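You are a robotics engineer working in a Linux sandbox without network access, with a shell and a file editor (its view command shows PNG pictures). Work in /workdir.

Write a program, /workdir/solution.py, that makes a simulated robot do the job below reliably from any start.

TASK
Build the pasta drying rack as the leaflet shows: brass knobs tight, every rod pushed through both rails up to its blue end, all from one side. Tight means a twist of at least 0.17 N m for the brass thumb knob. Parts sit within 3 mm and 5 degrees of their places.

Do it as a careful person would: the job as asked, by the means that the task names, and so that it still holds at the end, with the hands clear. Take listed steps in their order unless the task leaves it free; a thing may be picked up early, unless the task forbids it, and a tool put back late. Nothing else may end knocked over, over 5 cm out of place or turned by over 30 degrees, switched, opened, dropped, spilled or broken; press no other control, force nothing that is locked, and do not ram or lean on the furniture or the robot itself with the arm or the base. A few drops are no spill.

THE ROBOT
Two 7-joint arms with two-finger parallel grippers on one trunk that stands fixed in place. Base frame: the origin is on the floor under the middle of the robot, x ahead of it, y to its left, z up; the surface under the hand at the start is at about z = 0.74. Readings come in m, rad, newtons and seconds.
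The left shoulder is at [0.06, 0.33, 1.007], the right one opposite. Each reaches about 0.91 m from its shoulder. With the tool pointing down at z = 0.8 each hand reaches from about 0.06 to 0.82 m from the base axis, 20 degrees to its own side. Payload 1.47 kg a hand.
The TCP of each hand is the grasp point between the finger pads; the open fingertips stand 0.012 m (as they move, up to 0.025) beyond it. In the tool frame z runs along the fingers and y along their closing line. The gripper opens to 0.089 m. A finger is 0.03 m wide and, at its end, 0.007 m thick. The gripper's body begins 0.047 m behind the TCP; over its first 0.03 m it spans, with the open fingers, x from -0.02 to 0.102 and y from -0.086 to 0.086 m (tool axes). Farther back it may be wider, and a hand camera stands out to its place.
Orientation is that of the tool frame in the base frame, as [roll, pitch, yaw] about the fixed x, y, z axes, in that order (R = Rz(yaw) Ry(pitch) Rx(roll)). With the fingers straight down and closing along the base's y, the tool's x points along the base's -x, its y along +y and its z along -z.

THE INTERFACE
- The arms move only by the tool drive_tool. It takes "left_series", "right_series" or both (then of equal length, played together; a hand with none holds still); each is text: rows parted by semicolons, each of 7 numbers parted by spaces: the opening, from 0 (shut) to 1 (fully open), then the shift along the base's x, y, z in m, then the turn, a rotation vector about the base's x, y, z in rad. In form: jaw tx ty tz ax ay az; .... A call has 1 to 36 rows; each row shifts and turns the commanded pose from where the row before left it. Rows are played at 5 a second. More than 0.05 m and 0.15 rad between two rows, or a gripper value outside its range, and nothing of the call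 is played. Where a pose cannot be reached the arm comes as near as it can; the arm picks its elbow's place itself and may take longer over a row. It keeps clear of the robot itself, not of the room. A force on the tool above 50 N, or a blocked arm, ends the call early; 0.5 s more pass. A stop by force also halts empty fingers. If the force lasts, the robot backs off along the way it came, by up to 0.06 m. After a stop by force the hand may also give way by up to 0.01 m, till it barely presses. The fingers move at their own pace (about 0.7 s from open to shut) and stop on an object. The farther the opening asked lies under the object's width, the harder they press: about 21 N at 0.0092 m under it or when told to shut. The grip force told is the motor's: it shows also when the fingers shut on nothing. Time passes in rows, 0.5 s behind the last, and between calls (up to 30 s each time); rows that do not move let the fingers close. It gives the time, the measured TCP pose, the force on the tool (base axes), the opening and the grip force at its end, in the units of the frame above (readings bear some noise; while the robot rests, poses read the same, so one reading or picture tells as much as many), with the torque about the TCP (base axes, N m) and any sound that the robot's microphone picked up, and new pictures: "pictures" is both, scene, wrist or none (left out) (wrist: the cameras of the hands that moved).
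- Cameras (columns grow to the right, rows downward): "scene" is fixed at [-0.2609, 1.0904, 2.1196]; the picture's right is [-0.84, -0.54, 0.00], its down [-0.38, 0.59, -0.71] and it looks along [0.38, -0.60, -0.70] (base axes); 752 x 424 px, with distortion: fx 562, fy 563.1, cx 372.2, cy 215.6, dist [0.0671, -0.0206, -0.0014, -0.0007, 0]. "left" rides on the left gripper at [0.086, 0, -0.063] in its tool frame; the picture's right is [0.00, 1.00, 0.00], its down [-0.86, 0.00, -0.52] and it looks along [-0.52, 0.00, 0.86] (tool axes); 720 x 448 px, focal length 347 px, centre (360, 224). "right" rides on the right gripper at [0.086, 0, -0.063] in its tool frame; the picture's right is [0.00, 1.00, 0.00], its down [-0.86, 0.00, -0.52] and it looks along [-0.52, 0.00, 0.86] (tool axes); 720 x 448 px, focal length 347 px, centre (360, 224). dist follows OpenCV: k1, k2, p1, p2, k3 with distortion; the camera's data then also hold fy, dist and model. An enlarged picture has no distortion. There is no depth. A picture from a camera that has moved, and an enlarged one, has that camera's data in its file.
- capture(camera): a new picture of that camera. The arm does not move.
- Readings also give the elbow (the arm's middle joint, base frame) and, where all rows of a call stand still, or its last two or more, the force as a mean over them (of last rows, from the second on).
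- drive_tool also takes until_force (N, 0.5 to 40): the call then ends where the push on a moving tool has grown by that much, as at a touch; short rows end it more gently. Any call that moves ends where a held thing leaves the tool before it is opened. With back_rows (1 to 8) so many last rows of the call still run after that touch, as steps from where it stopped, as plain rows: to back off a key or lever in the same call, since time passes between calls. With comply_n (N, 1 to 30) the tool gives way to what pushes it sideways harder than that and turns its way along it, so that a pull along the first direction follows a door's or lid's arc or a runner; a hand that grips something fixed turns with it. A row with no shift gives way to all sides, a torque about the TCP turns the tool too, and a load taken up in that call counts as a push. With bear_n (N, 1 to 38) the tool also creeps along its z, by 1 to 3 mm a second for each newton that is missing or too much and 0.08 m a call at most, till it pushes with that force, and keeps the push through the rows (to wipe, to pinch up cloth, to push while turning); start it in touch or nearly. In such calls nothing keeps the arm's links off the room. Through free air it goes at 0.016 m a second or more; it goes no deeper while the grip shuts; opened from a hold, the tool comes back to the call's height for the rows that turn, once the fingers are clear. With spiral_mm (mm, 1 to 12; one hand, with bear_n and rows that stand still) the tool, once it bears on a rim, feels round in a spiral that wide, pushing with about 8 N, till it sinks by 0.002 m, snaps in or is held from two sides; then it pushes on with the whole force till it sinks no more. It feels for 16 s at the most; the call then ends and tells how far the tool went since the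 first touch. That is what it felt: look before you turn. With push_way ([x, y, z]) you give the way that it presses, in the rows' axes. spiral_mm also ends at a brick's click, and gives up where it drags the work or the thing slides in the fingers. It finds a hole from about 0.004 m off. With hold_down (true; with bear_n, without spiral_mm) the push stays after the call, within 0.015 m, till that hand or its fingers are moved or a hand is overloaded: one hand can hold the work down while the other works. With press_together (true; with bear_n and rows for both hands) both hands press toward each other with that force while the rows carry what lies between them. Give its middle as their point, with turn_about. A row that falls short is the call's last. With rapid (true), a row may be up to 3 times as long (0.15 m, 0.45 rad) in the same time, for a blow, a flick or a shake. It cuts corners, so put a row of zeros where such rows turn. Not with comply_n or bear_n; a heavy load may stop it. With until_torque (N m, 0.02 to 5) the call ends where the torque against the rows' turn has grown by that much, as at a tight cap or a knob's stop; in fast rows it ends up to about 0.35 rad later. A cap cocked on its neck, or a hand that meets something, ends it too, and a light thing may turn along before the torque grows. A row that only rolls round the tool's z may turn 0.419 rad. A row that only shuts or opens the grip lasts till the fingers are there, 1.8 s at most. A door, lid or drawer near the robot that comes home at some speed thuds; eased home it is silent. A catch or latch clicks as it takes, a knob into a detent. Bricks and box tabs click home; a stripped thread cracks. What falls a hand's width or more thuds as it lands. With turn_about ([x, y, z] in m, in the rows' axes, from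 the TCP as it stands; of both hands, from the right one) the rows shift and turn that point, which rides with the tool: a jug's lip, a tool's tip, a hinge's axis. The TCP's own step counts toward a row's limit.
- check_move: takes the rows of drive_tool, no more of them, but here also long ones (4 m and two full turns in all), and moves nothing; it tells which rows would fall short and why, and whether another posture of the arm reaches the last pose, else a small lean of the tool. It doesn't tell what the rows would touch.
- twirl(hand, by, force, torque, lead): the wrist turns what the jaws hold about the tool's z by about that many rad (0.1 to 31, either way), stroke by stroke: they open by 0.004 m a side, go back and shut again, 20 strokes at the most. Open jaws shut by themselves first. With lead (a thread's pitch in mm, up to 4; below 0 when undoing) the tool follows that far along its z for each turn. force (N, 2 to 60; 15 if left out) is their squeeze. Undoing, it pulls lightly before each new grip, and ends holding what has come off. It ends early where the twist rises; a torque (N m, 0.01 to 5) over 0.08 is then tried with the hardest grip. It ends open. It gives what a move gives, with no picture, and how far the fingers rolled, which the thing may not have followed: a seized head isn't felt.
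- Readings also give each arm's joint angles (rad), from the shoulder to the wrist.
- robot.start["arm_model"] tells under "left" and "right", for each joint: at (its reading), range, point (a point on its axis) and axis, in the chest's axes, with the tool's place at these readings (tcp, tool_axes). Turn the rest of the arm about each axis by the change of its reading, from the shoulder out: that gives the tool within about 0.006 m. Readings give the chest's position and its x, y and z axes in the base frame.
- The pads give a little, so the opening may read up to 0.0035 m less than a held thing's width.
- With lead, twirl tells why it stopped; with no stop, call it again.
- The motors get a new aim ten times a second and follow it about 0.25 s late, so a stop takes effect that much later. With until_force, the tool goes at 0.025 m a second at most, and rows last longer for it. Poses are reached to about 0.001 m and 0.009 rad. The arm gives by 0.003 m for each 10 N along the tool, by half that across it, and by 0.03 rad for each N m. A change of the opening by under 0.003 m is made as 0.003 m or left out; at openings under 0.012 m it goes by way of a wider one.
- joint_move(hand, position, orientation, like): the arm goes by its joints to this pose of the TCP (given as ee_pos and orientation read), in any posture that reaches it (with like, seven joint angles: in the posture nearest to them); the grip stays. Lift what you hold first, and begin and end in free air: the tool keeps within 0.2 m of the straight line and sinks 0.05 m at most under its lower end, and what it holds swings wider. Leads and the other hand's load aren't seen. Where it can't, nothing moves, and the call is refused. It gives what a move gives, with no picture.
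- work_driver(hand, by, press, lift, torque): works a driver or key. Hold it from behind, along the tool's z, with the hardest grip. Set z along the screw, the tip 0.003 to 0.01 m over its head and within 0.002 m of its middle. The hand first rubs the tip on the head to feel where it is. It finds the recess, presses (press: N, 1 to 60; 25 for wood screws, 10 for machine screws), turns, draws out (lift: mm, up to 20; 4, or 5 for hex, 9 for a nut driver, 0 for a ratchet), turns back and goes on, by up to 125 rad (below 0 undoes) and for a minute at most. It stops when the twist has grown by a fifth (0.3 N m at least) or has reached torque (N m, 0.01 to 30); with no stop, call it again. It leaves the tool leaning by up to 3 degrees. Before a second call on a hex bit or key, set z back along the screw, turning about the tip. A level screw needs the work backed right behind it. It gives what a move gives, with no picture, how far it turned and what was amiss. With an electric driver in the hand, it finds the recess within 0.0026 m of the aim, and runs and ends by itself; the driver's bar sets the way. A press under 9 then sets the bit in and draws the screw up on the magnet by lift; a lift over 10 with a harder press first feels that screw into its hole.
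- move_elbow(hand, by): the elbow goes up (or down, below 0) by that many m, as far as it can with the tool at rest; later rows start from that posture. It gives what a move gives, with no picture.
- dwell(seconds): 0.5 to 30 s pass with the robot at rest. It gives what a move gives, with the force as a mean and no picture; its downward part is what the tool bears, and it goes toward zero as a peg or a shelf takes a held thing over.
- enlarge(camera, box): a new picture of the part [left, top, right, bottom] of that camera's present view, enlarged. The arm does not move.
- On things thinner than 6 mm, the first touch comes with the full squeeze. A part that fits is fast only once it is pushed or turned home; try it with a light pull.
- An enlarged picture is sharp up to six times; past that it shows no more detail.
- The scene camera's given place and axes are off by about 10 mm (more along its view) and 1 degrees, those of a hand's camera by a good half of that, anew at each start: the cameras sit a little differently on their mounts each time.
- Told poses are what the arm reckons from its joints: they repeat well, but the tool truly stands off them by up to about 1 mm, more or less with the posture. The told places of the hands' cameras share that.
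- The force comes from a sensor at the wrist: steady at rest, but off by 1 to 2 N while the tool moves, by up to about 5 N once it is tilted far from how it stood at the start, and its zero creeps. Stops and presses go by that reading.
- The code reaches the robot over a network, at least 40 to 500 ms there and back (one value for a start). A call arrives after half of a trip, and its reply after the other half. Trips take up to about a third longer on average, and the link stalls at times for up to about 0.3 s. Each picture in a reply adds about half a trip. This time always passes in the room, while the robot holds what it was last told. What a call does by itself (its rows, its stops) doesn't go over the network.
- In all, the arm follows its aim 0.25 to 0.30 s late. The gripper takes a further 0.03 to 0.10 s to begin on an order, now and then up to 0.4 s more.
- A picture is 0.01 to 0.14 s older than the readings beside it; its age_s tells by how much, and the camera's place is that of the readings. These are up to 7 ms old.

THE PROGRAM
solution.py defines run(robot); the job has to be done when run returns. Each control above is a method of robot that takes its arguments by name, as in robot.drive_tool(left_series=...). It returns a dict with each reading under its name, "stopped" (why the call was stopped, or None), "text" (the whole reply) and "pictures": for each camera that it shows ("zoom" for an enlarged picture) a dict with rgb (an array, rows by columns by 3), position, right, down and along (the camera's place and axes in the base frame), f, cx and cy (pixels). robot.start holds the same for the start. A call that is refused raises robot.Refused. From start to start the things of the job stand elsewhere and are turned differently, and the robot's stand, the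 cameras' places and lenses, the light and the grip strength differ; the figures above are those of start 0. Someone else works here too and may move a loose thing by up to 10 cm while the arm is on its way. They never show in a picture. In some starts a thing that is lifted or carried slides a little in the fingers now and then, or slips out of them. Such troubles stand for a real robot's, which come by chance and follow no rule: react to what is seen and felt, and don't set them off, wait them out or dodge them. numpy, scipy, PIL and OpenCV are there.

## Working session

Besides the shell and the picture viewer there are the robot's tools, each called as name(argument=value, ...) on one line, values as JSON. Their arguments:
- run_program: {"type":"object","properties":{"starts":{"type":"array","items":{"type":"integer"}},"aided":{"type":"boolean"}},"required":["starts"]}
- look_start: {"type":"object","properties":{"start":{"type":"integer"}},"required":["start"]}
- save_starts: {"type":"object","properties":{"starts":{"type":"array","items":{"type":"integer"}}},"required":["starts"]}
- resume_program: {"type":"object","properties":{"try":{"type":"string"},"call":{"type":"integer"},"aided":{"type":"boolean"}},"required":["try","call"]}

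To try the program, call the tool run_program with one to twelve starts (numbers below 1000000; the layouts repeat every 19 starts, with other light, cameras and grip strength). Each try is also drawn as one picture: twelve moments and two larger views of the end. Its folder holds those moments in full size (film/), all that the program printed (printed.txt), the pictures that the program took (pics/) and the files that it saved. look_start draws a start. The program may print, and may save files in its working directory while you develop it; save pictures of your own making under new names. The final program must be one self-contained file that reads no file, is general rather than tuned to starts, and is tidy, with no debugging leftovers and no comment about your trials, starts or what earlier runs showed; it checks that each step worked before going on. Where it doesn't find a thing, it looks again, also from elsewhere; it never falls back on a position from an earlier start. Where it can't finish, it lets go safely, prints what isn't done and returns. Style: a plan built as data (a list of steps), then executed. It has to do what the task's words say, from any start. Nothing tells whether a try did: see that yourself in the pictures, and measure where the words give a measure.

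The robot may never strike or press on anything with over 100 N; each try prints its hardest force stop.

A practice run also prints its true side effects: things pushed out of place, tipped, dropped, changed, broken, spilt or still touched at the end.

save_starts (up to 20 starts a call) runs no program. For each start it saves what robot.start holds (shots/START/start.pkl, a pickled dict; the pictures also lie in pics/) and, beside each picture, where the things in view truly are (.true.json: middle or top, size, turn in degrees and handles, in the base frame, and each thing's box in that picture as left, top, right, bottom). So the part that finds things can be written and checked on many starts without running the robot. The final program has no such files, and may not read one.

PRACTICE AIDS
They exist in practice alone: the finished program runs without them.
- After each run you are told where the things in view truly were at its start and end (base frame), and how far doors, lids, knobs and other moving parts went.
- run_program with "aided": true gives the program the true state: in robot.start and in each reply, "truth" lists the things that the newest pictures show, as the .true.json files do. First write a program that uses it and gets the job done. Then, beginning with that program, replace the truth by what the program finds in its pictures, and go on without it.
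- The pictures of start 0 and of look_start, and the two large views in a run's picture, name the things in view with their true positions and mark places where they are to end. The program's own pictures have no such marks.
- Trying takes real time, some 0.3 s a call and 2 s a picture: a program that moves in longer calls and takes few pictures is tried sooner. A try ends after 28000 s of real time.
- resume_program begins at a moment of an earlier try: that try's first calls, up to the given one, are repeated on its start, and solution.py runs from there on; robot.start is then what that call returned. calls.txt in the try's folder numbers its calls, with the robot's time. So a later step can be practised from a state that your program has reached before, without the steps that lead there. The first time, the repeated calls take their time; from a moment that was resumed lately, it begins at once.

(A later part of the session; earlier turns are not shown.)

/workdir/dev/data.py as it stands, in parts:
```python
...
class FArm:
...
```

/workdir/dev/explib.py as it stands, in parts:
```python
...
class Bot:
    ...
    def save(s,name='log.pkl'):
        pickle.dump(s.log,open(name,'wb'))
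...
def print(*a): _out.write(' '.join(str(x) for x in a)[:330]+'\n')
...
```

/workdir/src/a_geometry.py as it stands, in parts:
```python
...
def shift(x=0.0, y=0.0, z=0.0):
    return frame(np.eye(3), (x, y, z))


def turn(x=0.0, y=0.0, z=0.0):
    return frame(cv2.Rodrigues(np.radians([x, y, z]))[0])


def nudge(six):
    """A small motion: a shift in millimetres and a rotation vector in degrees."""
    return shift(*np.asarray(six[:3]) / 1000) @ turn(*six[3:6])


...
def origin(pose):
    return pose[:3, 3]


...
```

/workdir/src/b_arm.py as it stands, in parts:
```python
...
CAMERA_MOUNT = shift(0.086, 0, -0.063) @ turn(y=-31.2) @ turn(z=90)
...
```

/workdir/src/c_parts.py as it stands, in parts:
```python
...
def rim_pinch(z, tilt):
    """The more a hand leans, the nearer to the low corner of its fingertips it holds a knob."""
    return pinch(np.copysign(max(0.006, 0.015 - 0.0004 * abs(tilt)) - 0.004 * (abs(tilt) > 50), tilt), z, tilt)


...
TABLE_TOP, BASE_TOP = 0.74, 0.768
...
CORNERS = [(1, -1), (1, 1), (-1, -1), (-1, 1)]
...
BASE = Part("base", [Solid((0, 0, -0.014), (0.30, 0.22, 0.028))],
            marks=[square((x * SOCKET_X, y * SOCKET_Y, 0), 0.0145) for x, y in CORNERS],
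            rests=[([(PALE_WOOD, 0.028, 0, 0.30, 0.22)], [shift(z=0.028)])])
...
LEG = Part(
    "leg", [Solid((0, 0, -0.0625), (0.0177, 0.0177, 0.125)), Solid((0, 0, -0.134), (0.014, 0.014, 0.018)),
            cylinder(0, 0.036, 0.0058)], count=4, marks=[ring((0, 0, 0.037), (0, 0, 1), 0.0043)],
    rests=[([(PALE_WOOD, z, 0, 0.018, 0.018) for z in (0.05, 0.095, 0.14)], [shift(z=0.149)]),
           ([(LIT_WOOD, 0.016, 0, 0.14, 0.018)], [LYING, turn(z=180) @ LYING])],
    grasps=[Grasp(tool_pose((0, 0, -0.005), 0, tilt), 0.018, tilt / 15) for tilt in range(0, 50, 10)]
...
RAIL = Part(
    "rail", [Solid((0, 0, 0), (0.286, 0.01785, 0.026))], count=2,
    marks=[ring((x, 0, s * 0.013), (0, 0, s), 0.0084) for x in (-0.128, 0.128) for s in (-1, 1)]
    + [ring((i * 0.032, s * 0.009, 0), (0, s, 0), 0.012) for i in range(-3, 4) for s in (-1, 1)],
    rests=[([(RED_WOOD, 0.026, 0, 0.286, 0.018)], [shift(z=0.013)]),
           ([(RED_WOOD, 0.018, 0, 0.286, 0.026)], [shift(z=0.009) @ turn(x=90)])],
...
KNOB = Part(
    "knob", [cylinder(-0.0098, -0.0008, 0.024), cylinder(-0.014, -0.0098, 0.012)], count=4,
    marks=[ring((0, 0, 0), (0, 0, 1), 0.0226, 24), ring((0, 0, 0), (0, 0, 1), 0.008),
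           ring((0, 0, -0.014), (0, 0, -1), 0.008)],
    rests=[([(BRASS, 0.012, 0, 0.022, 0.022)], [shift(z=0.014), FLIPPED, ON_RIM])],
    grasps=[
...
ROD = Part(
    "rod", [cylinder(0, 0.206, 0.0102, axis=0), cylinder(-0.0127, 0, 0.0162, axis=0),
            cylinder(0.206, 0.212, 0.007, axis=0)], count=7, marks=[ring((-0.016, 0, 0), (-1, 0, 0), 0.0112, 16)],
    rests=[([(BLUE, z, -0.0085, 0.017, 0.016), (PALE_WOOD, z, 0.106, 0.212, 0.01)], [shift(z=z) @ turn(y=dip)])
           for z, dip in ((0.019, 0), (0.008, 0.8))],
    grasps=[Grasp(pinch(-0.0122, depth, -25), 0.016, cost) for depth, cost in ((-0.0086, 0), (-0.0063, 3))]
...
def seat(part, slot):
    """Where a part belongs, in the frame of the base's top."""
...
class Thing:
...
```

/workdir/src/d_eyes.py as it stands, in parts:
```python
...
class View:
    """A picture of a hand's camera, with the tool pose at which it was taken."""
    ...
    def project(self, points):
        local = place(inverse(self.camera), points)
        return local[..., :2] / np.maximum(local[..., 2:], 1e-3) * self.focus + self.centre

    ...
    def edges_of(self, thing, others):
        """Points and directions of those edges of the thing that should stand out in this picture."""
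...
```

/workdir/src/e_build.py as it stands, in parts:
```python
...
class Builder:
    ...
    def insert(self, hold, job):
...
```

```bash
cd /workdir; sed -n '/rail is not where/,$p' runs/027_start318/out.txt | head -60 | cut -c1-500; ls runs/027_start318 runs/027_start311
```

```text
PRINT Trouble in mount: the rail is not where it was
   TRUTH [('base', [0.537, 0.034, 0.754], -88.0, 0), (' leg', [0.668, -0.046, 0.84], -87.0, 0), (' leg', [0.662, 0.124, 0.84], -88.0, 0), (' leg', [0.412, -0.055, 0.84], -178.0, 0), (' leg', [0.406, 0.115, 0.84], -88.0, 0), ('rail', [0.541, -0.051, 0.906], -88.0, 0), ('rail', [0.626, 0.25, 0.753], -91.0, 0), (' rod', [0.494, -0.237, 0.759], 180.0, 90), (' rod', [0.536, -0.237, 0.759], 180.0, 90), (' rod', [0.576, -0.237, 0.759], 0.0, 90), (' rod', [0.62, -0.237, 0.759], 180.0, 90), (' rod', [0.6
   c126 find_rack base 0.72 [-2.5  0.8  0.3  0.1  0.1 -0. ] true [ 1.  -0.2 -0.3] tilt 0
   c126 track_rack base 0.97 [-0.1  0.   0.2 -0.1 -0.1 -0. ] true [ 1.1 -0.1 -0.5] tilt 0
   c126 find_rack base 0.72 [ 0.  -3.9  0.3  0.1  0.1 -0.4] true [ 1.  -0.2 -0.3] tilt 0
   c126 track_rack base 0.97 [-0.1  0.   0.2 -0.1 -0.1 -0. ] true [ 1.1 -0.1 -0.5] tilt 0
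   find rod 7 of 7 4s [[0.703, -0.232, 0.759], [0.659, -0.232, 0.759], [0.619, -0.232, 0.759], [0.535, -0.232, 0.759], [0.575, -0.232, 0.759], [0.745, -0.232, 0.759], [0.493, -0.232, 0.759]]
   find leg 0 of 0 0s []
   find rail 1 of 1 1s [[0.629, 0.248, 0.753]]
   find knob 4 of 4 1s [[0.605, 0.375, 0.749], [0.671, 0.356, 0.749], [0.602, 0.567, 0.749], [0.825, 0.467, 0.749]]
   c141 track_rack base 0.97 [-0.   0.   0.5 -0.1 -0.  -0. ] true [ 1.1 -0.2 -0.5] tilt 0
   c141 measure rail 0.24 LOW [  0.2  -0.7 -13.7  -0.1  -0.   -0. ] true -
   c141 measure rail 0.24 LOW [  0.2  -0.7 -13.7  -0.1  -0.   -0. ] true -
   c144 track_rack base 0.94 [ 0.2  0.2  0.5 -0.   0.  -0.1] true [ 0.9 -0.4 -0.5] tilt 0
   c144 measure rail 0.27 LOW [ 0.1 -0.5  8.7  0.1 -0.1 -0.3] true -
   c144 measure rail 0.27 LOW [ 0.1 -0.5  8.7  0.1 -0.1 -0.3] true -
   c146 track_rack base 0.92 [ 0.4 -0.2  1.   0.   0.1  0.1] true [ 0.5 -0.2 -1. ] tilt 0
   c146 measure rail 0.50 LOW [ 0.2  2.3 15.1 -0.4 -0.1  0.3] true -
   c146 measure rail 0.50 LOW [ 0.2  2.3 15.1 -0.4 -0.1  0.3] true -
   find rail 1 of 1 1s [[0.629, 0.248, 0.753]]
   examine rail 4 [0.629 0.248 0.753] c 157 0.80 [0.627 0.249 0.75 ] axes [-0.    0.03  1.  ] true [-1.4  1.3  3.4] tilt 0
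   surveyed t 333.8 missing [0, 0, 0, 0] strays [('rail', array([0.627, 0.249, 0.75 ]))]
   DUMP 1 survey
   hold left [0.627 0.249 0.75 ] grasp 3 lean [  1. -30.] [  1. -30.] roll 7 26 stretch 0.39 0.35
   c159 inspect rail 0.75 [-0.6  0.8  0.1 -0.   0.2 -0. ] true [-2.   2.1  3.3] tilt 0
   c161 inspect rail 0.91 [ 0.  -1.6  0.   0.   0.1  0.1] true [-2.   0.5  3.3] tilt 0
     call 165 t 354.1  ['stopped in row 4 (left hand): the held thing left the tool; the commanded pose is now the measured one']
PRINT Trouble in mount: the part slipped out of the fingers
   TRUTH [('base', [0.537, 0.034, 0.754], -88.0, 0), (' leg', [0.668, -0.046, 0.84], -87.0, 0), (' leg', [0.662, 0.124, 0.84], -88.0, 0), (' leg', [0.412, -0.055, 0.84], -178.0, 0), (' leg', [0.406, 0.115, 0.84], -88.0, 0), ('rail', [0.541, -0.051, 0.906], -88.0, 0), ('rail', [0.626, 0.25, 0.753], -91.0, 0), (' rod', [0.494, -0.237, 0.759], 180.0, 90), (' rod', [0.536, -0.237, 0.759], 180.0, 90), (' rod', [0.576, -0.237, 0.759], 0.0, 90), (' rod', [0.62, -0.237, 0.759], 180.0, 90), (' rod', [0.6
   c171 find_rack base 0.73 [-0.3 -0.6  0.3 -0.   0.1  0.1] true [ 0.8  0.4 -0.3] tilt 0
   c171 track_rack base 0.97 [-0.   0.   0.1 -0.1 -0.  -0. ] true [ 0.8  0.4 -0.3] tilt 0
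   c171 find_rack base 0.73 [ 0.2 -1.4  0.3 -0.   0.1 -0.4] true [ 0.8  0.4 -0.3] tilt 0
   c171 track_rack base 0.97 [-0.1  0.   0.1 -0.1 -0.  -0. ] true [ 0.8  0.4 -0.3] tilt 0
   find rod 7 of 7 3s [[0.703, -0.232, 0.759], [0.619, -0.234, 0.759], [0.535, -0.232, 0.759], [0.745, -0.232, 0.759], [0.659, -0.232, 0.759], [0.493, -0.233, 0.759], [0.575, -0.232, 0.759]]
   find leg 0 of 0 0s []
   find rail 1 of 1 1s [[0.622, 0.238, 0.753]]
   find knob 4 of 4 1s [[0.671, 0.357, 0.749], [0.602, 0.568, 0.749], [0.826, 0.467, 0.749], [0.605, 0.375, 0.749]]
   c186 track_rack base 0.97 [-0.   0.   0.3 -0.1 -0.  -0. ] true [ 0.9  0.4 -0.3] tilt 0
   c186 measure rail 0.24 LOW [ -0.2  -0.6 -13.6   0.3  -0.1   0.7] true -
   c186 measure rail 0.24 LOW [ -0.2  -0.6 -13.6   0.3  -0.1   0.7] true -
   c190 track_rack base 0.91 [ 0.   1.1  0.8 -0.2  0.1 -0. ] true [ 0.9 -0.7 -0.8] tilt 0
   c190 measure rail 0.22 LOW [-0.   0.   1.8  0.1 -0.   0.2] true -
   c190 measure rail 0.22 LOW [-0.   0.   1.8  0.1 -0.   0.2] true -
   c192 track_rack base 0.94 [ 0.3 -0.6  1.2  0.  -0.  -0. ] true [ 0.5 -0.2 -1.2] tilt 0
   c192 measure rail 0.28 LOW [ 0.  -0.4  2.7  0.1 -0.1 -0.4] true -
   c192 measure rail 0.28 LOW [ 0.  -0.4  2.7  0.1 -0.1 -0.4] true -
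   find rail 1 of 1 1s [[0.622, 0.238, 0.753]]
   examine rail 4 [0.622 0.238 0.753] c 202 0.86 [0.626 0.246 0.746] axes [-0.  1. -0.] true [-1.2  1.   2.8] tilt 90
   surveyed t 440.2 missing [0, 0, 0, 0] strays [('rail', array([0.626, 0.246, 0.746]))]
   DUMP 2 survey
   DUMP 3 noplan
PRINT Trouble in mount: no rail lies within reach
   TRUTH [('base', [0.537, 0.034, 0.754], -88.0, 0), (' leg', [0.668, -0.046, 0.84], -87.0, 0), (' leg', [0.662, 0.124, 0.84], -88.0, 0), (' leg', [0.412, -0.055, 0.84], -178.0, 0), (' leg', [0.406, 0.115, 0.84], -88.0, 0), ('rail', [0.541, -0.051, 0.906], -88.0, 0), ('rail', [0.625, 0.247, 0.749], -111.0, 90), (' rod', [0.494, -0.237, 0.759], 180.0, 90), (' rod', [0.536, -0.237, 0.759], 180.0, 90), (' rod', [0.576, -0.237, 0.759], 0.0, 90), (' rod', [0.62, -0.237, 0.759], 180.0, 90), (' rod', [
   c208 find_rack base 0.72 [-0.6 -0.3  0.3  0.   0.1  0.1] true [ 1.1  0.2 -0.3] tilt 0
   c208 track_rack base 0.98 [-0.1  0.1  0.1 -0.2 -0.1 -0. ] true [ 1.2  0.2 -0.4] tilt 0
   c208 find_rack base 0.72 [-0.1 -1.2  0.3  0.   0.1 -0.4] true [ 1.1  0.2 -0.3] tilt 0
   c208 track_rack base 0.98 [-0.1  0.1  0.1 -0.2 -0.1 -0. ] true [ 1.2  0.1 -0.4] tilt 0
   find rod 7 of 7 4s [[0.703, -0.232, 0.759], [0.745, -0.232, 0.759], [0.619, -0.233, 0.759], [0.659, -0.232, 0.759], [0.535, -0.232, 0.759], [0.575, -0.232, 0.759], [0.493, -0.236, 0.759]]
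   find leg 0 of 0 0s []
   find rail 1 of 1 1s [[0.629, 0.237, 0.753]]
runs/027_start311:
calls.txt
film
film.png
fits.pkl
log.pkl
out.txt
pics
printed.txt
solution.py
state01.pkl
state02.pkl
state03.pkl
state04.pkl
state05.pkl
state06.pkl
state07.pkl
state08.pkl
state09.pkl
state10.pkl
state11.pkl
state12.pkl
state13.pkl
state14.pkl

runs/027_start318:
calls.txt
film
film.png
fits.pkl
log.pkl
out.txt
pics
printed.txt
solution.py
state01.pkl
state02.pkl
state03.pkl
state04.pkl
state05.pkl
state06.pkl
state07.pkl
state08.pkl
state09.pkl
state10.pkl
state11.pkl
state12.pkl
state13.pkl
```

```bash
cd /workdir; grep -H "   cal " runs/027_*/out.txt | cut -c6-170; ls runs/027_start316/pics | tail -3; ls runs/027_start316/pics | grep "^46[0-9]"; python3 - <<'E'
from PIL import Image
import glob
fs=[glob.glob(f'/workdir/runs/027_start{s}/pics/{c}_right.png')[0] for s,c in((316,464),(309,458),(303,464),(314,470))]
im=Image.new('RGB',(1440,896))
for i,f in enumerate(fs): im.paste(Image.open(f),(720*(i%2),448*(i//2)))
im.save('/tmp/w/st.png')
E
grep -h "examine" runs/02[27]_*/out.txt | cut -c1-170
```

```text
027_start303/out.txt:   cal left 0.95 [-7.4  3.  -1.9  0.5  0.1 -0.1] [-0.7 -1.1  0.8] tilt 0 ahead 0.0
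027_start303/out.txt:   cal right 0.94 [ 1.5  3.4 -2.  -0.7 -0.3 -0.4] [ 0.5  0.1 -0.3] tilt 0 ahead 0.0
027_start305/out.txt:   cal left 0.96 [-1.2  5.9  3.3  0.2  0.3  0.1] [0.7 0.  0.5] tilt 0 ahead 0.0
027_start305/out.txt:   cal right 0.95 [ 1.2 -3.2 -5.5  0.1 -0.8 -0.2] [-0.6  0.4 -0. ] tilt 0 ahead 0.0
027_start307/out.txt:   cal left 0.96 [ -3.2   0.3 -11.4   0.3   0.2   0.1] [ 0.5 -0.2  0.7] tilt 0 ahead 0.0
027_start307/out.txt:   cal right 0.95 [ 1.8 -3.  -1.9  0.3 -0.1 -0.3] [-0.6 -0.5 -0.1] tilt 0 ahead 0.0
027_start309/out.txt:   cal left 0.96 [-4.1 -0.1 -2.7 -0.2  0.5 -0.3] [-1.1  2.1 -0.1] tilt 0 ahead 0.0
027_start309/out.txt:   cal right 0.95 [-3.7  4.4 -7.5  0.1 -0.3  0. ] [ 0.1 -0.7 -0.6] tilt 0 ahead 0.0
027_start311/out.txt:   cal left 0.95 [ 6.   6.7 -4.7 -0.1  0.8  0.1] [-1.7  0.2  1.1] tilt 0 ahead 0.0
027_start311/out.txt:   cal right 0.96 [ 1.4 -0.6  3.   0.3  0.2 -0.2] [0.2 0.9 0. ] tilt 0 ahead 0.0
027_start312/out.txt:   cal left 0.94 [-2.  -0.4 -5.8 -0.3  0.  -0.1] [-2.1 -0.6  0.3] tilt 0 ahead 0.0
027_start312/out.txt:   cal right 0.96 [-3.9 -0.9 -3.7 -0.2 -0.3 -0.3] [ 0.  -0.1 -0.2] tilt 0 ahead 0.0
027_start313/out.txt:   cal left 0.97 [-2.9 -2.1  3.2 -0.3 -0.1  0.1] [1.2 1.2 1.1] tilt 0 ahead 0.0
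027_start313/out.txt:   cal right 0.96 [ 0.2 -3.  -2.7 -0.4  0.4 -0.5] [ 0.6 -1.3 -0.4] tilt 0 ahead 0.0
027_start314/out.txt:   cal left 0.95 [-0.5  0.1 -7.2  0.6  0.3 -0. ] [ 0.2  1.  -0.1] tilt 0 ahead 0.0
027_start314/out.txt:   cal right 0.92 [-1.4 -0.5 -5.  -0.2 -0.1 -0.2] [-0.2  0.5 -0.3] tilt 0 ahead 0.0
027_start315/out.txt:   cal left 0.84 [-5.3  9.9 -6.9 -0.4 -0.3 -0.3] [ 1.9 -1.2  1.2] tilt 0 ahead 0.0
027_start315/out.txt:   cal right 0.96 [-7.2  6.9 11.4  0.2  0.5 -0. ] [ 0.7  1.  -0. ] tilt 0 ahead 0.0
027_start316/out.txt:   cal left 0.94 [-3.2 -2.  -5.1 -0.2  0.1 -0.3] [-1.9  1.7  0.2] tilt 0 ahead 0.0
027_start316/out.txt:   cal right 0.96 [-3.1  1.   1.1  0.4  0.  -0.2] [-0.  -0.4 -0.5] tilt 0 ahead 0.0
027_start317/out.txt:   cal left 0.94 [ -3.5  -4.1 -10.5   0.7  -0.2  -0.8] [ 1.6 -0.8 -0.3] tilt 0 ahead 0.0
027_start317/out.txt:   cal right 0.96 [ 8.9  3.7  2.4 -0.7 -0.1  0.1] [-0.9 -0.7 -1.3] tilt 0 ahead 0.0
027_start318/out.txt:   cal left 0.95 [-0.4  6.8 -9.6 -0.3 -0.3  0.3] [-1.6  1.3  1.1] tilt 0 ahead 0.0
027_start318/out.txt:   cal right 0.95 [-5.4 -0.   7.2 -0.  -0.  -0.3] [ 1.2 -0.  -0.1] tilt 0 ahead 0.0
680_left.png
683_right.json
683_right.png
463_right.json
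463_right.png
464_zoom.json
464_zoom.png
   examine knob 27 [0.499 0.356 0.749] c 202 0.87 [0.498 0.357 0.748] axes [0. 0. 1.] true [-50.3 -37.7   0.3] tilt 0
   examine knob 27 [0.49  0.443 0.749] c 239 0.88 [0.49  0.443 0.748] axes [0. 0. 1.] true [ -42.  -124.2    0.2] tilt 0
   examine knob 27 [0.5   0.475 0.749] c 283 0.93 [0.499 0.478 0.745] axes [-0.  0. -1.] true -
   examine knob 26 [0.506 0.374 0.749] c 301 0.89 [0.508 0.355 0.748] axes [0. 0. 1.] true [-60.3 -35.5   0.2] tilt 0
   examine leg 3 [0.689 0.343 0.827] c 144 0.89 [0.689 0.344 0.826] axes [ 0. -0.  1.] true [-0.9  1.3  0.1] tilt 0
   examine rail 6 [0.574 0.112 0.753] c 215 0.80 [0.573 0.111 0.753] axes [0.   0.01 1.  ] true [-0.4  1.6  0.3] tilt 0
   examine knob 53 [0.754 0.109 0.749] c 314 0.93 [0.755 0.106 0.745] axes [ 0. -0. -1.] true -
   examine knob 26 [0.494 0.266 0.749] c 332 0.74 [0.497 0.268 0.752] axes [-1.  0. -0.] true [-0.9  1.6 -0.9] tilt 90
   examine knob 26 [0.503 0.143 0.749] c 350 0.77 [0.505 0.141 0.752] axes [-1.  0.  0.] true [-1.4  2.  -0.9] tilt 90
   examine leg 4 [0.489 0.535 0.749] c 101 0.89 [0.473 0.536 0.749] axes [-1.  0. -0.] true [ 2.2 -2.3  0.2] tilt 90
   examine rail 5 [0.56  0.159 0.753] c 110 0.83 [0.561 0.159 0.753] axes [-0.    0.01  1.  ] true [ 1.2 -1.7  0.3] tilt 0
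   examine rail 4 [0.6   0.235 0.753] c 215 0.84 [0.595 0.242 0.749] axes [ 0.  1. -0.] true [ 1.8 -2.3  0.2] tilt 90
   examine knob 53 [0.47  0.308 0.749] c 273 0.90 [0.471 0.307 0.749] axes [0. 0. 1.] true [119.2  36.   -0. ] tilt 0
   examine knob 53 [0.472 0.307 0.749] c 315 0.89 [0.472 0.307 0.748] axes [ 0. -0.  1.] true [117.6  36.3   0.2] tilt 0
   examine rod 5 [ 0.54  -0.286  0.76 ] c 529 0.79 [ 0.54  -0.284  0.763] axes [-0.03 -0.07  1.  ] true [-0.3  1.6 -1. ] tilt 88
   examine leg 4 [0.534 0.179 0.777] c 92 0.87 [0.525 0.166 0.775] axes [-1.   -0.    0.02] true [ 2.2 -1.7  0.9] tilt 89
   examine knob 53 [0.426 0.322 0.749] c 218 0.91 [0.426 0.32  0.745] axes [-0.  0. -1.] true -
   examine knob 26 [0.5   0.299 0.749] c 238 0.78 [0.502 0.298 0.752] axes [-1. -0. -0.] true [82.7 47.9 -4.8] tilt 0
   examine knob 26 [ 0.407 -0.136  0.749] c 257 0.78 [ 0.409 -0.137  0.752] axes [-1.  0. -0.] true [ 0.1  0.7 -0.9] tilt 90
   examine knob 53 [0.638 0.294 0.749] c 342 0.86 [0.639 0.294 0.749] axes [0. 0. 1.] true [ 2.  -1.6  0.2] tilt 0
   examine knob 53 [0.552 0.369 0.749] c 462 0.91 [0.552 0.368 0.745] axes [-0.  0. -1.] true -
   examine knob 26 [0.5   0.299 0.749] c 480 0.90 [0.5   0.3   0.745] axes [-0. -0. -1.] true [ 1.4 -1.6  0. ] tilt 180
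   examine knob 26 [ 0.5   -0.472  0.749] c 500 0.81 [ 0.504 -0.472  0.752] axes [-1.  0.  0.] true [-0.5  0.4 -1. ] tilt 90
   examine leg 2 [0.41  0.063 0.777] c 116 0.19 [0.411 0.04  0.777] axes [-1.    0.    0.01] true -
   examine leg 2 [0.681 0.006 0.777] c 125 0.25 [ 0.685 -0.005  0.777] axes [-1. -0. -0.] true [-20.3 -70.8  63. ] tilt 0
   examine leg 2 [ 0.75  -0.685  0.749] c 136 0.25 [ 0.73  -0.682  0.749] axes [-1.    0.   -0.02] true -
   examine leg 2 [ 0.812 -0.37   0.826] c 145 0.40 [ 0.811 -0.389  0.8  ] axes [0.31 0.11 0.94] true -
   examine leg 2 [0.629 0.395 0.826] c 179 0.93 [0.63  0.395 0.826] axes [0. 0. 1.] true [-1.6 -0.1  0.1] tilt 0
   examine knob 53 [0.446 0.346 0.749] c 317 0.87 [0.446 0.346 0.749] axes [ 0. -0.  1.] true [-1.5 -0.1  0.1] tilt 0
   examine knob 53 [0.556 0.362 0.749] c 438 0.91 [0.556 0.363 0.745] axes [-0. -0. -1.] true -
   examine knob 26 [0.5   0.299 0.749] c 456 0.80 [0.502 0.302 0.752] axes [-1.  0. -0.] true -
   examine rail 7 [0.561 0.253 0.753] c 146 0.78 [0.56  0.252 0.753] axes [ 0. -0.  1.] true [-2.5  1.6  0.1] tilt 0
   examine knob 53 [0.649 0.179 0.749] c 259 0.89 [0.648 0.177 0.745] axes [-0.  0. -1.] true -
   examine knob 26 [0.5   0.299 0.749] c 277 0.90 [0.511 0.313 0.749] axes [ 0. -0.  1.] true -
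   examine knob 27 [0.615 0.38  0.749] c 355 0.90 [0.615 0.38  0.749] axes [-0. -0.  1.] true [-2.1  1.4 -0.1] tilt 0
   examine knob 53 [0.827 0.501 0.749] c 437 0.92 [0.828 0.501 0.745] axes [ 0. -0. -1.] true -
   examine knob 26 [0.5   0.299 0.749] c 455 0.77 [0.503 0.297 0.752] axes [-1. -0.  0.] true -
   examine knob 26 [0.497 0.206 0.749] c 473 0.78 [0.497 0.205 0.752] axes [-1.  0.  0.] true -
   examine knob 53 [0.563 0.329 0.749] c 181 0.89 [0.564 0.326 0.745] axes [-0.  0. -1.] true -
   examine knob 26 [0.491 0.299 0.749] c 199 0.80 [0.492 0.302 0.752] axes [-1.  0.  0.] true [ 0.5 -1.3 -1. ] tilt 90
   examine rod 2 [ 0.551 -0.138  0.775] c 428 0.75 [ 0.551 -0.139  0.76 ] axes [-0.02 -0.08  1.  ] true [-0.5  1.2  4.6] tilt 89
   examine rod 1 [ 0.551 -0.135  0.775] c 465 0.79 [ 0.551 -0.138  0.761] axes [-0.02 -0.17  0.99] true [-0.6  0.8  3.8] tilt 89
   examine rod 1 [ 0.551 -0.135  0.775] c 520 0.78 [ 0.551 -0.14   0.761] axes [-0.02 -0.03  1.  ] true [-0.7  2.3  3.9] tilt 89
   examine knob 79 [0.658 0.39  0.749] c 209 0.90 [0.66  0.389 0.745] axes [-0.  0. -1.] true -
   examine knob 26 [0.5   0.266 0.749] c 227 0.81 [0.501 0.27  0.752] axes [-1. -0. -0.] true -
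   examine knob 26 [0.5   0.146 0.749] c 245 0.82 [0.501 0.144 0.752] axes [-1. -0.  0.] true -
   examine rod 5 [ 0.427 -0.253  0.759] c 459 0.78 [ 0.427 -0.252  0.759] axes [-0. -0.  1.] true [ 0.6  0.8 -0.4] tilt 90
   examine leg 3 [0.452 0.1   0.777] c 124 0.83 [0.454 0.095 0.777] axes [-1. -0.  0.] true [0.1 2.8 0.4] tilt 90
   examine rail 4 [0.531 0.185 0.753] c 176 0.84 [0.531 0.184 0.752] axes [0.   0.01 1.  ] true [0.1 1.9 0.7] tilt 0
   examine knob 52 [ 0.77  -0.61   0.777] c 353 0.26 [ 0.799 -0.641  0.752] axes [-1.  0.  0.] true -
   examine knob 53 [0.799 0.217 0.749] c 286 0.91 [0.799 0.217 0.749] axes [-0. -0.  1.] true -
   examine rod 5 [ 0.662 -0.336  0.76 ] c 467 0.78 [ 0.662 -0.335  0.758] axes [-0.11  0.09  0.99] true [ 0.4 -0.6 -1.4] tilt 84
   examine knob 53 [0.325 0.253 0.749] c 247 0.90 [0.325 0.252 0.745] axes [-0. -0. -1.] true [-1.6  0.4 -0. ] tilt 180
   examine knob 26 [0.5   0.299 0.749] c 265 0.77 [0.501 0.298 0.752] axes [-1. -0. -0.] true [-1.9  0.8 -0.9] tilt 90
   examine rod 5 [ 0.504 -0.29   0.759] c 448 0.78 [ 0.503 -0.288  0.762] axes [-0.04 -0.23  0.97] true [ 1.   0.3 -0.6] tilt 88
   examine leg 2 [0.599 0.283 0.777] c 106 0.86 [0.598 0.279 0.767] axes [-0.97 -0.01 -0.25] true [ 1.4 -0.3  0.7] tilt 104
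   examine leg 4 [ 0.675 -0.631  0.749] c 117 0.31 [ 0.657 -0.633  0.763] axes [-1.    0.04 -0.01] true -
   examine leg 2 [ 0.465 -0.628  0.749] c 126 0.23 [ 0.465 -0.628  0.749] axes [-1.   -0.    0.01] true -
   examine leg 2 [ 0.411 -0.626  0.749] c 135 0.27 [ 0.43  -0.624  0.74 ] axes [-1.   -0.06  0.05] true -
   examine leg 2 [ 0.733 -0.607  0.777] c 144 0.21 [ 0.722 -0.63   0.777] axes [-1. -0. -0.] true -
   examine leg 5 [ 0.678 -0.631  0.749] c 175 0.31 [ 0.659 -0.633  0.763] axes [-1.    0.04 -0.01] true -
   examine leg 4 [ 0.631 -0.631  0.749] c 184 0.35 [ 0.603 -0.639  0.739] axes [-0.94  0.33  0.  ] true -
   examine leg 3 [ 0.568 -0.607  0.777] c 193 0.19 [ 0.601 -0.629  0.777] axes [-1. -0.  0.] true -
   examine leg 2 [ 0.833 -0.385  0.826] c 202 0.34 [ 0.837 -0.376  0.826] axes [ 0.   -0.01  1.  ] true -
   examine leg 2 [0.599 0.283 0.777] c 266 0.86 [0.598 0.279 0.766] axes [-0.97 -0.01 -0.25] true [ 1.5 -0.5  1.2] tilt 104
   examine knob 53 [0.815 0.362 0.749] c 279 0.92 [0.815 0.361 0.743] axes [ 0.02 -0.01  1.  ] true -
   examine knob 53 [0.815 0.36  0.749] c 316 0.92 [0.815 0.361 0.743] axes [ 0.02 -0.    1.  ] true -
   examine knob 53 [0.815 0.361 0.749] c 352 0.90 [0.815 0.361 0.743] axes [ 0.02 -0.    1.  ] true -
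   examine knob 53 [0.815 0.362 0.749] c 389 0.88 [0.815 0.361 0.743] axes [0.03 0.   1.  ] true -
   examine knob 53 [0.815 0.36  0.749] c 425 0.93 [0.815 0.361 0.743] axes [ 0.03 -0.    1.  ] true -
   examine knob 53 [0.815 0.362 0.749] c 462 0.91 [0.815 0.361 0.743] axes [ 0.03 -0.    1.  ] true -
   examine knob 53 [0.815 0.362 0.749] c 498 0.91 [0.815 0.361 0.743] axes [ 0.03 -0.    1.  ] true -
   examine leg 2 [ 0.396 -0.03   0.777] c 98 0.21 [ 0.395 -0.039  0.777] axes [-1.  0. -0.] true -
   examine leg 3 [ 0.666 -0.075  0.777] c 107 0.27 [ 0.673 -0.078  0.777] axes [-1. -0.  0.] true -
   examine leg 1 [ 0.658 -0.122  0.777] c 116 0.33 [ 0.668 -0.111  0.768] axes [-0.99  0.1   0.09] true -
   examine leg 3 [ 0.89  -0.365  0.749] c 125 0.48 [ 0.917 -0.322  0.754] axes [-0.99  0.1   0.04] true -
   examine leg 2 [0.559 0.295 0.827] c 159 0.91 [0.559 0.295 0.826] axes [-0. -0.  1.] true [-1.2 -1.1  0.3] tilt 0
   examine knob 79 [0.502 0.356 0.749] c 288 0.89 [0.502 0.356 0.749] axes [-0. -0.  1.] true [-53.9 -37.    0.2] tilt 0
   examine knob 53 [0.629 0.477 0.749] c 292 0.84 [0.629 0.476 0.749] axes [-0.  0.  1.] true -
   examine rail 4 [0.629 0.248 0.753] c 157 0.80 [0.627 0.249 0.75 ] axes [-0.    0.03  1.  ] true [-1.4  1.3  3.4] tilt 0
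   examine rail 4 [0.622 0.238 0.753] c 202 0.86 [0.626 0.246 0.746] axes [-0.  1. -0.] true [-1.2  1.   2.8] tilt 90
   examine rail 5 [0.629 0.237 0.753] c 240 0.84 [0.626 0.246 0.746] axes [-0.  1. -0.] true [-1.2  1.   3.1] tilt 90
   examine rail 6 [0.629 0.238 0.753] c 277 0.83 [0.626 0.246 0.746] axes [-0.  1. -0.] true [-1.1  1.2  3. ] tilt 90
   examine rail 4 [0.626 0.245 0.753] c 315 0.84 [0.626 0.246 0.746] axes [ 0.  1. -0.] true [-1.3  1.1  2.7] tilt 90
   examine rail 5 [0.629 0.237 0.753] c 353 0.85 [0.626 0.246 0.746] axes [-0.  1. -0.] true [-1.3  1.   3.1] tilt 90
   examine rail 4 [0.629 0.238 0.753] c 391 0.85 [0.626 0.246 0.746] axes [ 0.  1. -0.] true [-1.2  1.   2.7] tilt 90Traceback (most recent call last):
  File "<stdin>", line 3, in <module>
IndexError: list index out of range
```

View /tmp/w/st.png

```text
The path /tmp/w/st.png does not exist. Please provide a valid path.
```

```bash
cd /workdir; cat dev/replay.py | head -50; cat dev/show_fits.py | head -40; ls runs/027_start316/pics | grep png | tail -30 | tr '\n' ' '; cat runs/027_start316/pics/683_right.json
```

```text
# replays a recorded try through its own program (with the present dev layer); writes /tmp/replay/RUN/{out.txt,fits.pkl}
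import sys,os,pickle,glob,types,numpy as np
from PIL import Image
def pictures(d):
    log=pickle.load(open(d+'/log.pkl','rb'));files=sorted((f for f in glob.glob(d+'/pics/*.png') if 'scene' not in f),key=lambda f:(int(os.path.basename(f).split('_')[0]),f));k=0
    for l in log:
        for cam in sorted(c for c in l['reply'].get('pictures') or {} if c!='scene'):
            assert cam in files[k],(cam,files[k]);l['reply']['pictures'][cam]['file']=files[k];k+=1
    return log
def load(r):
    r=dict(r);r['pictures']={c:{**p,'rgb':np.array(Image.open(p['file']).convert('RGB'))} for c,p in (r.get('pictures') or {}).items() if 'file' in p};return r
class Replay:
    class Refused(Exception): pass
    def __init__(s,d,stop=10**9): s.log=pictures(d);s.i=0;s.start=load(s.log[0]['reply']);s.stop=stop
    def __getattr__(s,name):
        def call(**kw):
            s.i+=1
            if s.i>min(s.stop,len(s.log)-1): raise SystemError('replay over')
            l=s.log[s.i];assert l['name']==name,(s.i,l['name'],name)
            if 'refused' in l: raise s.Refused(l['refused'])
            return load(l['reply'])
        return call
def program(d):
    src=open(d+'/solution.py').read().split('# ================================================================ dev')[0]+open('/workdir/src/z_dev.py').read().replace('TIME_LIMIT = 1400','TIME_LIMIT = 1e9').replace('troubles > 6','troubles > 99')
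    m=types.ModuleType('sol');sys.modules['sol']=m;exec(compile(src,'prog.py','exec'),m.__dict__);return m
if __name__=='__main__':
    d='/workdir/runs/'+sys.argv[1];o='/tmp/replay/'+sys.argv[1];os.makedirs(o,exist_ok=True);os.chdir(o)
    program(d).run(Replay(d,*map(int,sys.argv[2:])));os.system(f'cp fits.pkl {d}/')
import sys;sys.path.insert(0,'dev')
from data import *
ims=[];L=[]
for a in sys.argv[1:]:
    name,calls=a.split(':');R=Run(name)
    for c in calls.split(','):
        who=None
        if '/' in c: c,who=c.split('/')
        f=[f for f in R.fits if f.call==int(c) and who in (None,f.who)][0]
        for v in R.views(f): ims.append(draw(v,moved(f),f.others,dot=2,rgb=v.rgb));L.append(f'{name} {c} {f.who} {f.share:.2f}')
sheet(ims,cols=4 if len(ims)>6 else 2 if len(ims)<5 else 3,w=480 if len(ims)>6 else 800 if len(ims)<5 else 640,labels=L)
609_left.png 611_left.png 614_right.png 618_right.png 620_right.png 622_right.png 626_left.png 628_left.png 630_left.png 632_left.png 634_left.png 637_right.png 641_right.png 644_right.png 646_right.png 649_left.png 651_left.png 653_left.png 655_left.png 657_left.png 661_right.png 665_right.png 667_right.png 669_right.png 672_left.png 674_left.png 676_left.png 678_left.png 680_left.png 683_right.png {"position": [0.4684, -0.0613, 1.0535], "right": [-0.1936, -0.9811, -0.001], "down": [-0.8385, 0.1649, 0.5194], "along": [-0.5095, 0.1014, -0.8545], "f": 347.0, "cx": 360.0, "cy": 224.0, "age_s": 0.043}
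```

```bash
cd /workdir; cat dev/data.py; python3 dev/show_fits.py 027_start316:464/track_rack 027_start309:458/track_rack 027_start303:464/track_rack 027_start314:470/track_rack
```

```text
import sys,os,pickle,json,glob,types,numpy as np,cv2
from PIL import Image
ROOT='/workdir'
def load_src(files='a_geometry b_arm b_shapes c_parts d_eyes'):
    m=types.ModuleType('sol');sys.modules['sol']=m
    for f in files.split(): exec(compile(open(f'{ROOT}/src/{f}.py').read(),f'{ROOT}/src/{f}.py','exec'),m.__dict__)
    return m
sol=load_src(os.environ.get('SRC','a_geometry b_arm b_shapes c_parts d_eyes'));globals().update({k:v for k,v in sol.__dict__.items() if not k.startswith('__')})
np.set_printoptions(precision=4,suppress=True,linewidth=200)
S13=[1,3,4,6,8,9,11,12,13,14,15,18]
class FArm:
    def __init__(s,side): s.side=side;s.mount=CAMERA_MOUNT;s.correction=np.eye(4);s.gap=.0889;s.table_chroma=None
    def reading(s,n): return s.gap
def truth_thing(t):
    n=t['name'];P=shift(*t['centre'])
    if 'base' in n: return Thing(BASE,P@shift(z=.014)@turn(z=(t['yaw']+180)%180-90))
    if 'leg' in n and t['tilt']<5: return Thing(LEG,P@shift(z=.053)@turn(z=t['yaw']))
    if 'rail' in n and t['tilt']<5: return Thing(RAIL,P@turn(z=t['yaw']+90))
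    if 'knob' in n and t['tilt']<5: return Thing(KNOB,P@shift(z=.007))
    if 'rod' in n: return Thing(ROD,P@turn(z=(t['yaw']+90)%180)@shift(x=-.0975))
class Shot:
    def view(s):
        s.arm.gap=s.gap;s.rgb=np.array(Image.open(s.file).convert('RGB'));return View({**s.pic,'rgb':s.rgb},s.arm)
    def things(s,part=None): return [x for x in map(truth_thing,s.truth) if x and part in(None,x.part)]
def shots(run):
    d=f'{ROOT}/runs/{run}';log=pickle.load(open(d+'/log.pkl','rb'));arms={h:FArm(h) for h in('left','right')}
    files=sorted(f for f in glob.glob(d+'/pics/*.png') if 'scene' not in f);out=[]
    for i,l in enumerate(log):
        r=l['reply']
        for cam in sorted(c for c in r.get('pictures') or {} if c!='scene'):
            s=Shot();s.file=files[len(out)];assert cam in s.file,(cam,s.file);s.pic=r['pictures'][cam];s.i=i
            if cam=='zoom':
                p=[o for o in out if not o.zoom][-1];s.side,s.gap,s.tag,s.truth,s.load,s.reply=p.side,p.gap,p.tag,p.truth,p.load,p.reply
            else: s.side,s.gap,s.tag,s.truth,s.load,s.reply=cam,r[cam+'_finger_gap'],l.get('tag') or l['name'],r.get('truth') or [],l.get('load'),r
            s.zoom=cam=='zoom';s.arm=arms[s.side];out.append(s)
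    if os.path.exists(d+'/mounts.pkl'):
        for h,m in pickle.load(open(d+'/mounts.pkl','rb')).items(): arms[h].mount=m
    return out,arms
def draw(view,things,others=(),scale=2,box=None,dot=2,rgb=None):
    im=cv2.resize(np.clip(view.image if rgb is None else rgb,0,255).astype('u1'),None,fx=scale,fy=scale,interpolation=cv2.INTER_CUBIC)
    for t in things:
        e=view.edges_of(t,[o for o in [*things,*others] if o is not t])
        for u in view.project(e[:,:3]):
            cv2.circle(im,tuple(int(v) for v in((u+.5)*scale-.5)*16),dot*16,(255,0,255),-1,cv2.LINE_AA,4)
    if box is not None:
        px=view.project(box);c=((px.min(0)+px.max(0))/2*scale).astype(int);h=max(int(np.ptp(px,axis=0).max()*scale*.6),30)
        im=cv2.getRectSubPix(im,(2*h,2*h),(float(np.clip(c[0],0,im.shape[1]-1)),float(np.clip(c[1],0,im.shape[0]-1))))
    return im
def sheet(ims,cols=3,w=600,h=None,labels=None,out='/tmp/m.png'):
    h=h or int(w*ims[0].shape[0]/ims[0].shape[1]);W=np.zeros((h*((len(ims)+cols-1)//cols),w*cols,3),'u1')
    for k,im in enumerate(ims):
        s=min(w/im.shape[1],h/im.shape[0]);im=cv2.resize(im,(int(im.shape[1]*s),int(im.shape[0]*s)),interpolation=cv2.INTER_AREA if s<1 else cv2.INTER_CUBIC)
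        if im.ndim==2: im=np.dstack([im]*3)
        if labels: cv2.putText(im,str(labels[k]),(3,14),0,.5,(255,255,0),1,cv2.LINE_AA)
        W[h*(k//cols):h*(k//cols)+im.shape[0],w*(k%cols):w*(k%cols)+im.shape[1]]=im
    Image.fromarray(W).save(out)
def six(P): return np.r_[origin(P)*1000,np.degrees(rotation_vector(P))]
from itertools import product
cube=np.array(list(product((-1,1),repeat=3)))
def delta(A,B): return np.r_[(origin(B)-origin(A))*1000,np.degrees(rotation_vector(B@inverse(A)))]
import replay
PARTS={p.name:p for p in(BASE,STAND,CRADLE,LEG,RAIL,KNOB,ROD)}
class Run:
    def __init__(s,name):
        s.name=name;s.d=f'{ROOT}/runs/{name}';s.log=[l for l in replay.pictures(s.d) if 'refused' not in l];s.fits=[types.SimpleNamespace(**f) for f in pickle.load(open(s.d+'/fits.pkl','rb'))];s.arms={h:FArm(h) for h in('left','right')}
        for f in s.fits:
            f.run=s;f.things=[Thing(PARTS[n],p) for n,p in f.things];f.others=[Thing(PARTS[n],p) for n,p in f.others];f.part=f.things[0].part;a=s.arms[f.views[0][1]];a.mount,a.correction=(f.mount,f.correction) if hasattr(f,'correction') else (CAMERA_MOUNT,inverse(CAMERA_MOUNT)@f.mount)
        for h in('left','right'):
            for i,l in enumerate(s.log[1:],1):
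                if h in (l['reply'].get('pictures') or {}): s.view(i).tint;break
    def view(s,call,side=None,gap=None):
        r=replay.load(s.log[call]['reply']);cam=list(r['pictures'])[0];side=side or (cam if cam!='zoom' else s.log[call]['kw']['camera']);a=s.arms[side]
        a.gap=gap if gap is not None else s.log[call-(cam=='zoom')]['reply'][side+'_finger_gap'];v=View(r['pictures'][cam],a);v.rgb=r['pictures'][cam]['rgb'];return v
    def views(s,f): return [s.view(*v) for v in f.views]
    def truth(s,call):
        while s.log[call]['name']=='enlarge' or not s.log[call]['reply'].get('pictures'): call-=1
        return s.log[call]['reply'].get('truth') or []
    def error(s,call,thing):
        c=place(thing.pose,{LEG:(0,0,-.053),KNOB:(0,0,-.007),ROD:(.0975,0,0),RAIL:(0,0,0),BASE:(0,0,-.014)}[thing.part])
        t=min((t for t in s.truth(call) if thing.part.name in t['name']),key=lambda t:np.linalg.norm(t['centre']-c),default=None)
        return None if t is None or np.linalg.norm(t['centre']-c)>.02 else (t['centre']-c)*1000
def moved(f): return [Thing(t.part,f.motion@t.pose) for t in f.things]
def runs(batch): return [Run(os.path.basename(d)) for d in sorted(glob.glob(f'{ROOT}/runs/{batch}_*')) if os.path.exists(d+'/fits.pkl')]
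```

View /tmp/m.png

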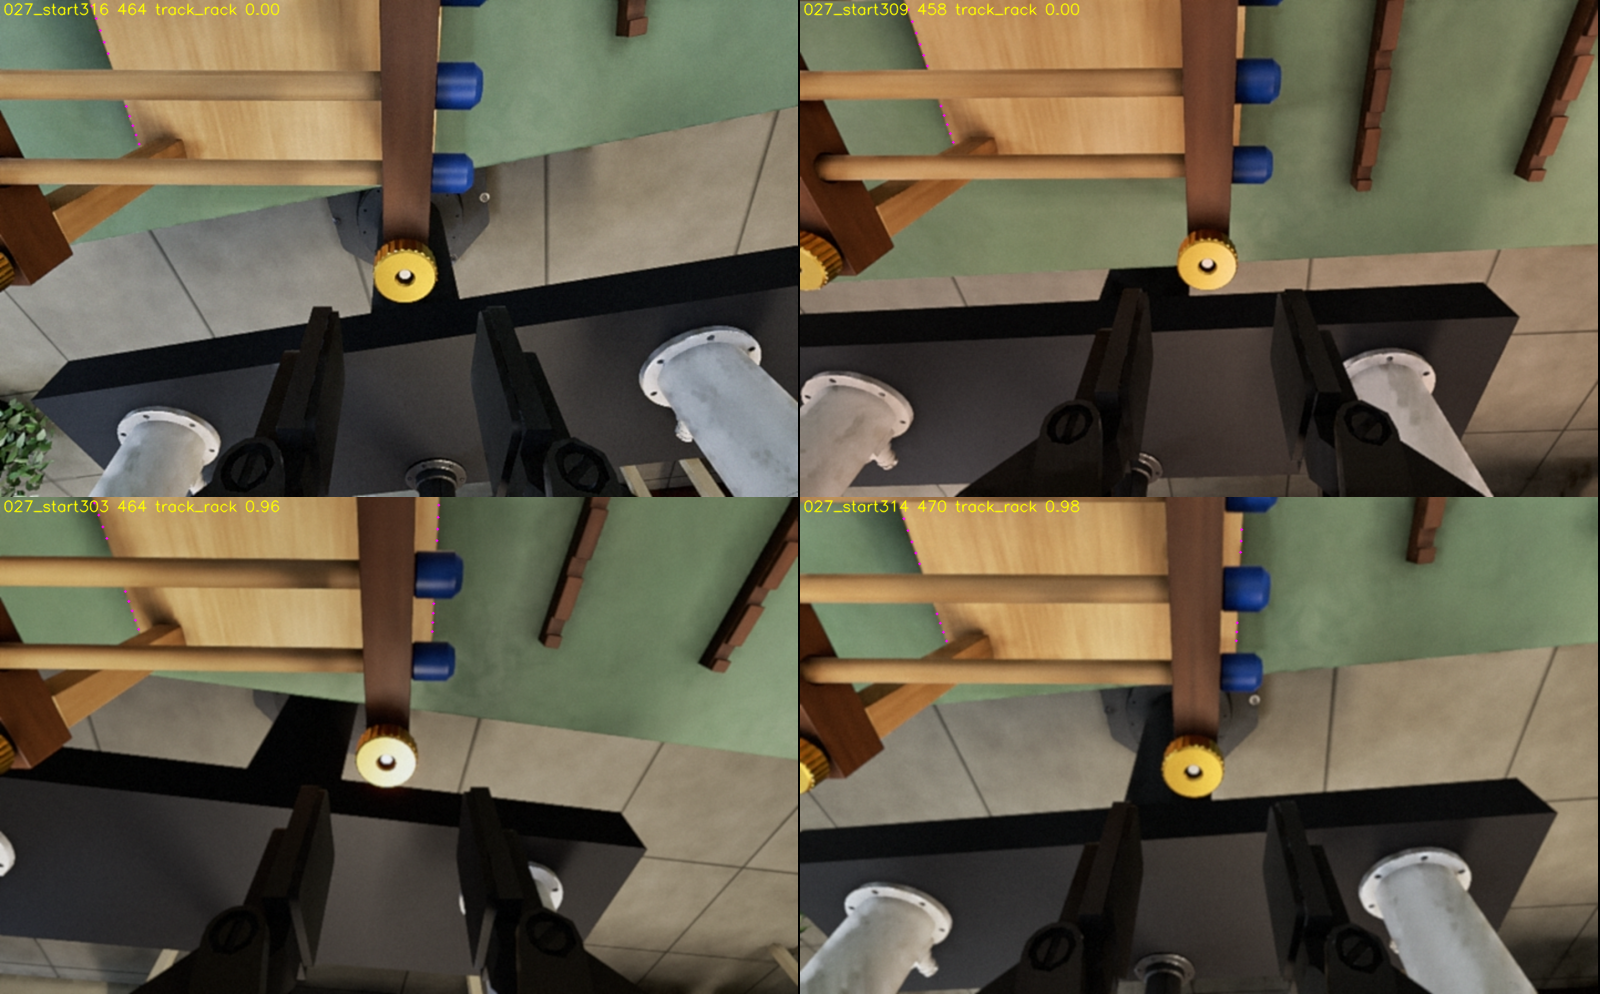

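```bash
cd /workdir; cat > dev/t61.py <<'E'
import sys;sys.path.insert(0,'dev')
from data import *
base=shift(.5,0,BASE_TOP)
rack=[Thing(BASE,base)]+[Thing(p,base@seat(p,s)) for p,S in((LEG,CORNERS),(RAIL,(-1,1)),(KNOB,CORNERS),(ROD,range(-3,4))) for s in S]
knob=rack[9];assert np.allclose(knob.pose,base@seat(KNOB,(-1,-1)))
straddle=seat(KNOB,(-1,-1))@turn(z=180)@rim_pinch(-.011,0)
a=FArm('right');a.gap=.04;rng=np.random.default_rng(0)
for off in((0,0,.045),(0,-.02,.045),(.03,-.02,.06),(.04,-.025,.07),(.05,-.03,.08),(.05,-.02,.08),(.06,-.02,.1),(.05,-.04,.08)):
    n=[]
    for _ in range(60):
        C=base@shift(*off)@straddle@CAMERA_MOUNT;a.correction=nudge(rng.normal(size=6)*(5,5,6,.4,.4,.4))
        v=View(dict(rgb=np.zeros((448,720,3)),f=347,cx=360,cy=224,position=C[:3,3],right=C[:3,0],down=C[:3,1],along=C[:3,2]),a)
        n.append((len(v.edges_of(rack[0],rack[1:])),len(v.edges_of(knob,[t for t in rack if t is not knob])),*v.project(origin(knob.pose))))
    print(off,np.min(n,0).round(),np.median(n,0).round(),np.max(n,0).round())
E
python3 dev/t61.py; grep -n "def identify" -B32 -A8 src/d_eyes.py
```

```text
(0, 0, 0.045) [  8.  64. 330. 217.] [ 16.  64. 359. 246.] [ 41.  64. 387. 268.]
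(0, -0.02, 0.045) [ 11.  56. 290. 225.] [ 16.  64. 313. 248.] [ 35.  64. 341. 277.]
(0.03, -0.02, 0.06) [ 14.  41. 306. 250.] [ 42.  53. 324. 280.] [ 56.  64. 353. 302.]
(0.04, -0.025, 0.07) [ 18.  31. 289. 263.] [ 40.  48. 312. 279.] [ 58.  64. 334. 298.]
(0.05, -0.03, 0.08) [ 38.  29. 282. 262.] [ 41.  45. 307. 286.] [ 60.  64. 325. 307.]
(0.05, -0.02, 0.08) [ 40.  43. 301. 265.] [ 44.  63. 329. 284.] [ 63.  64. 344. 298.]
(0.06, -0.02, 0.1) [ 40.  48. 310. 258.] [ 47.  64. 329. 275.] [ 66.  64. 349. 293.]
(0.05, -0.04, 0.08) [ 37.  10. 274. 259.] [ 40.  30. 290. 286.] [ 44.  45. 309. 301.]
294-    x, y, _ = thing.pose[:3, 0 if abs(thing.pose[2, 0]) < 0.5 else 2]
295-    return shift(*thing.middle()) @ turn(z=np.degrees(np.arctan2(y, x)))
296-
297-
298-def rate(things, views, others, spread):
299-    """Fits each thing on its own; gives the shares of their edges that are seen and the moved things, best first."""
300-    rated = []
301-    for thing in things:
302-        motion, share = fit([thing], views, others, spread, level_pivot(thing))
303-        share += 0.1 * (thing.part is KNOB and thing.pose[2, 2] < -0.9)     # its underside has all edges of its top
304-        rated.append((share, Thing(thing.part, motion @ thing.pose, stray=True)))
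305-    return sorted(rated, key=lambda pair: -pair[0])
306-
307-
308-def lying_ways(part, spot, poses):
309-    """The things that may rest so at that spot; a knob on its rim may face anywhere."""
310-    return [Thing(part, spot @ turn(z=yaw) @ pose)
311-            for pose in poses for yaw in range(0, 360 if pose is ON_RIM else 1, 15)]
312-
313-
314-def suspects(part, views, base, others):
315-    """How a fallen part might lie, on the table or on the base; the likeliest places first."""
316-    rated = []
317-    for (patches, poses), level in product(part.rests, (TABLE_TOP, BASE_TOP)):
318-        for score, spot in spots(patches, views, others + [base] * (level == TABLE_TOP), level, 3):
319-            things = lying_ways(part, spot, poses)
320-            nearest = best_views(things[0], views, [base, *others], 3)
321-            if nearest and not overlaps(things[0], [base]):
322-                rated.append((score + rate(things[:2], nearest, [base, *others], FALLEN)[0][0], things))
323-    return [thing for _, things in sorted(rated, key=lambda pair: -pair[0]) for thing in things]
324-
325-
326:def identify(things, views, others):
327-    """The one of these things that the close views show best, flat on its surface or else askew, with its share."""
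328-    flat = rate(things, views, others, RESTING)[:6]
329-    askew = rate([thing for _, thing in flat], views, others, FALLEN)[:2]
330-    askew = rate([thing for _, thing in askew], views, others, FALLEN)
331-    return askew[0] if askew[0][0] > flat[0][0] + 0.06 else flat[0]
```

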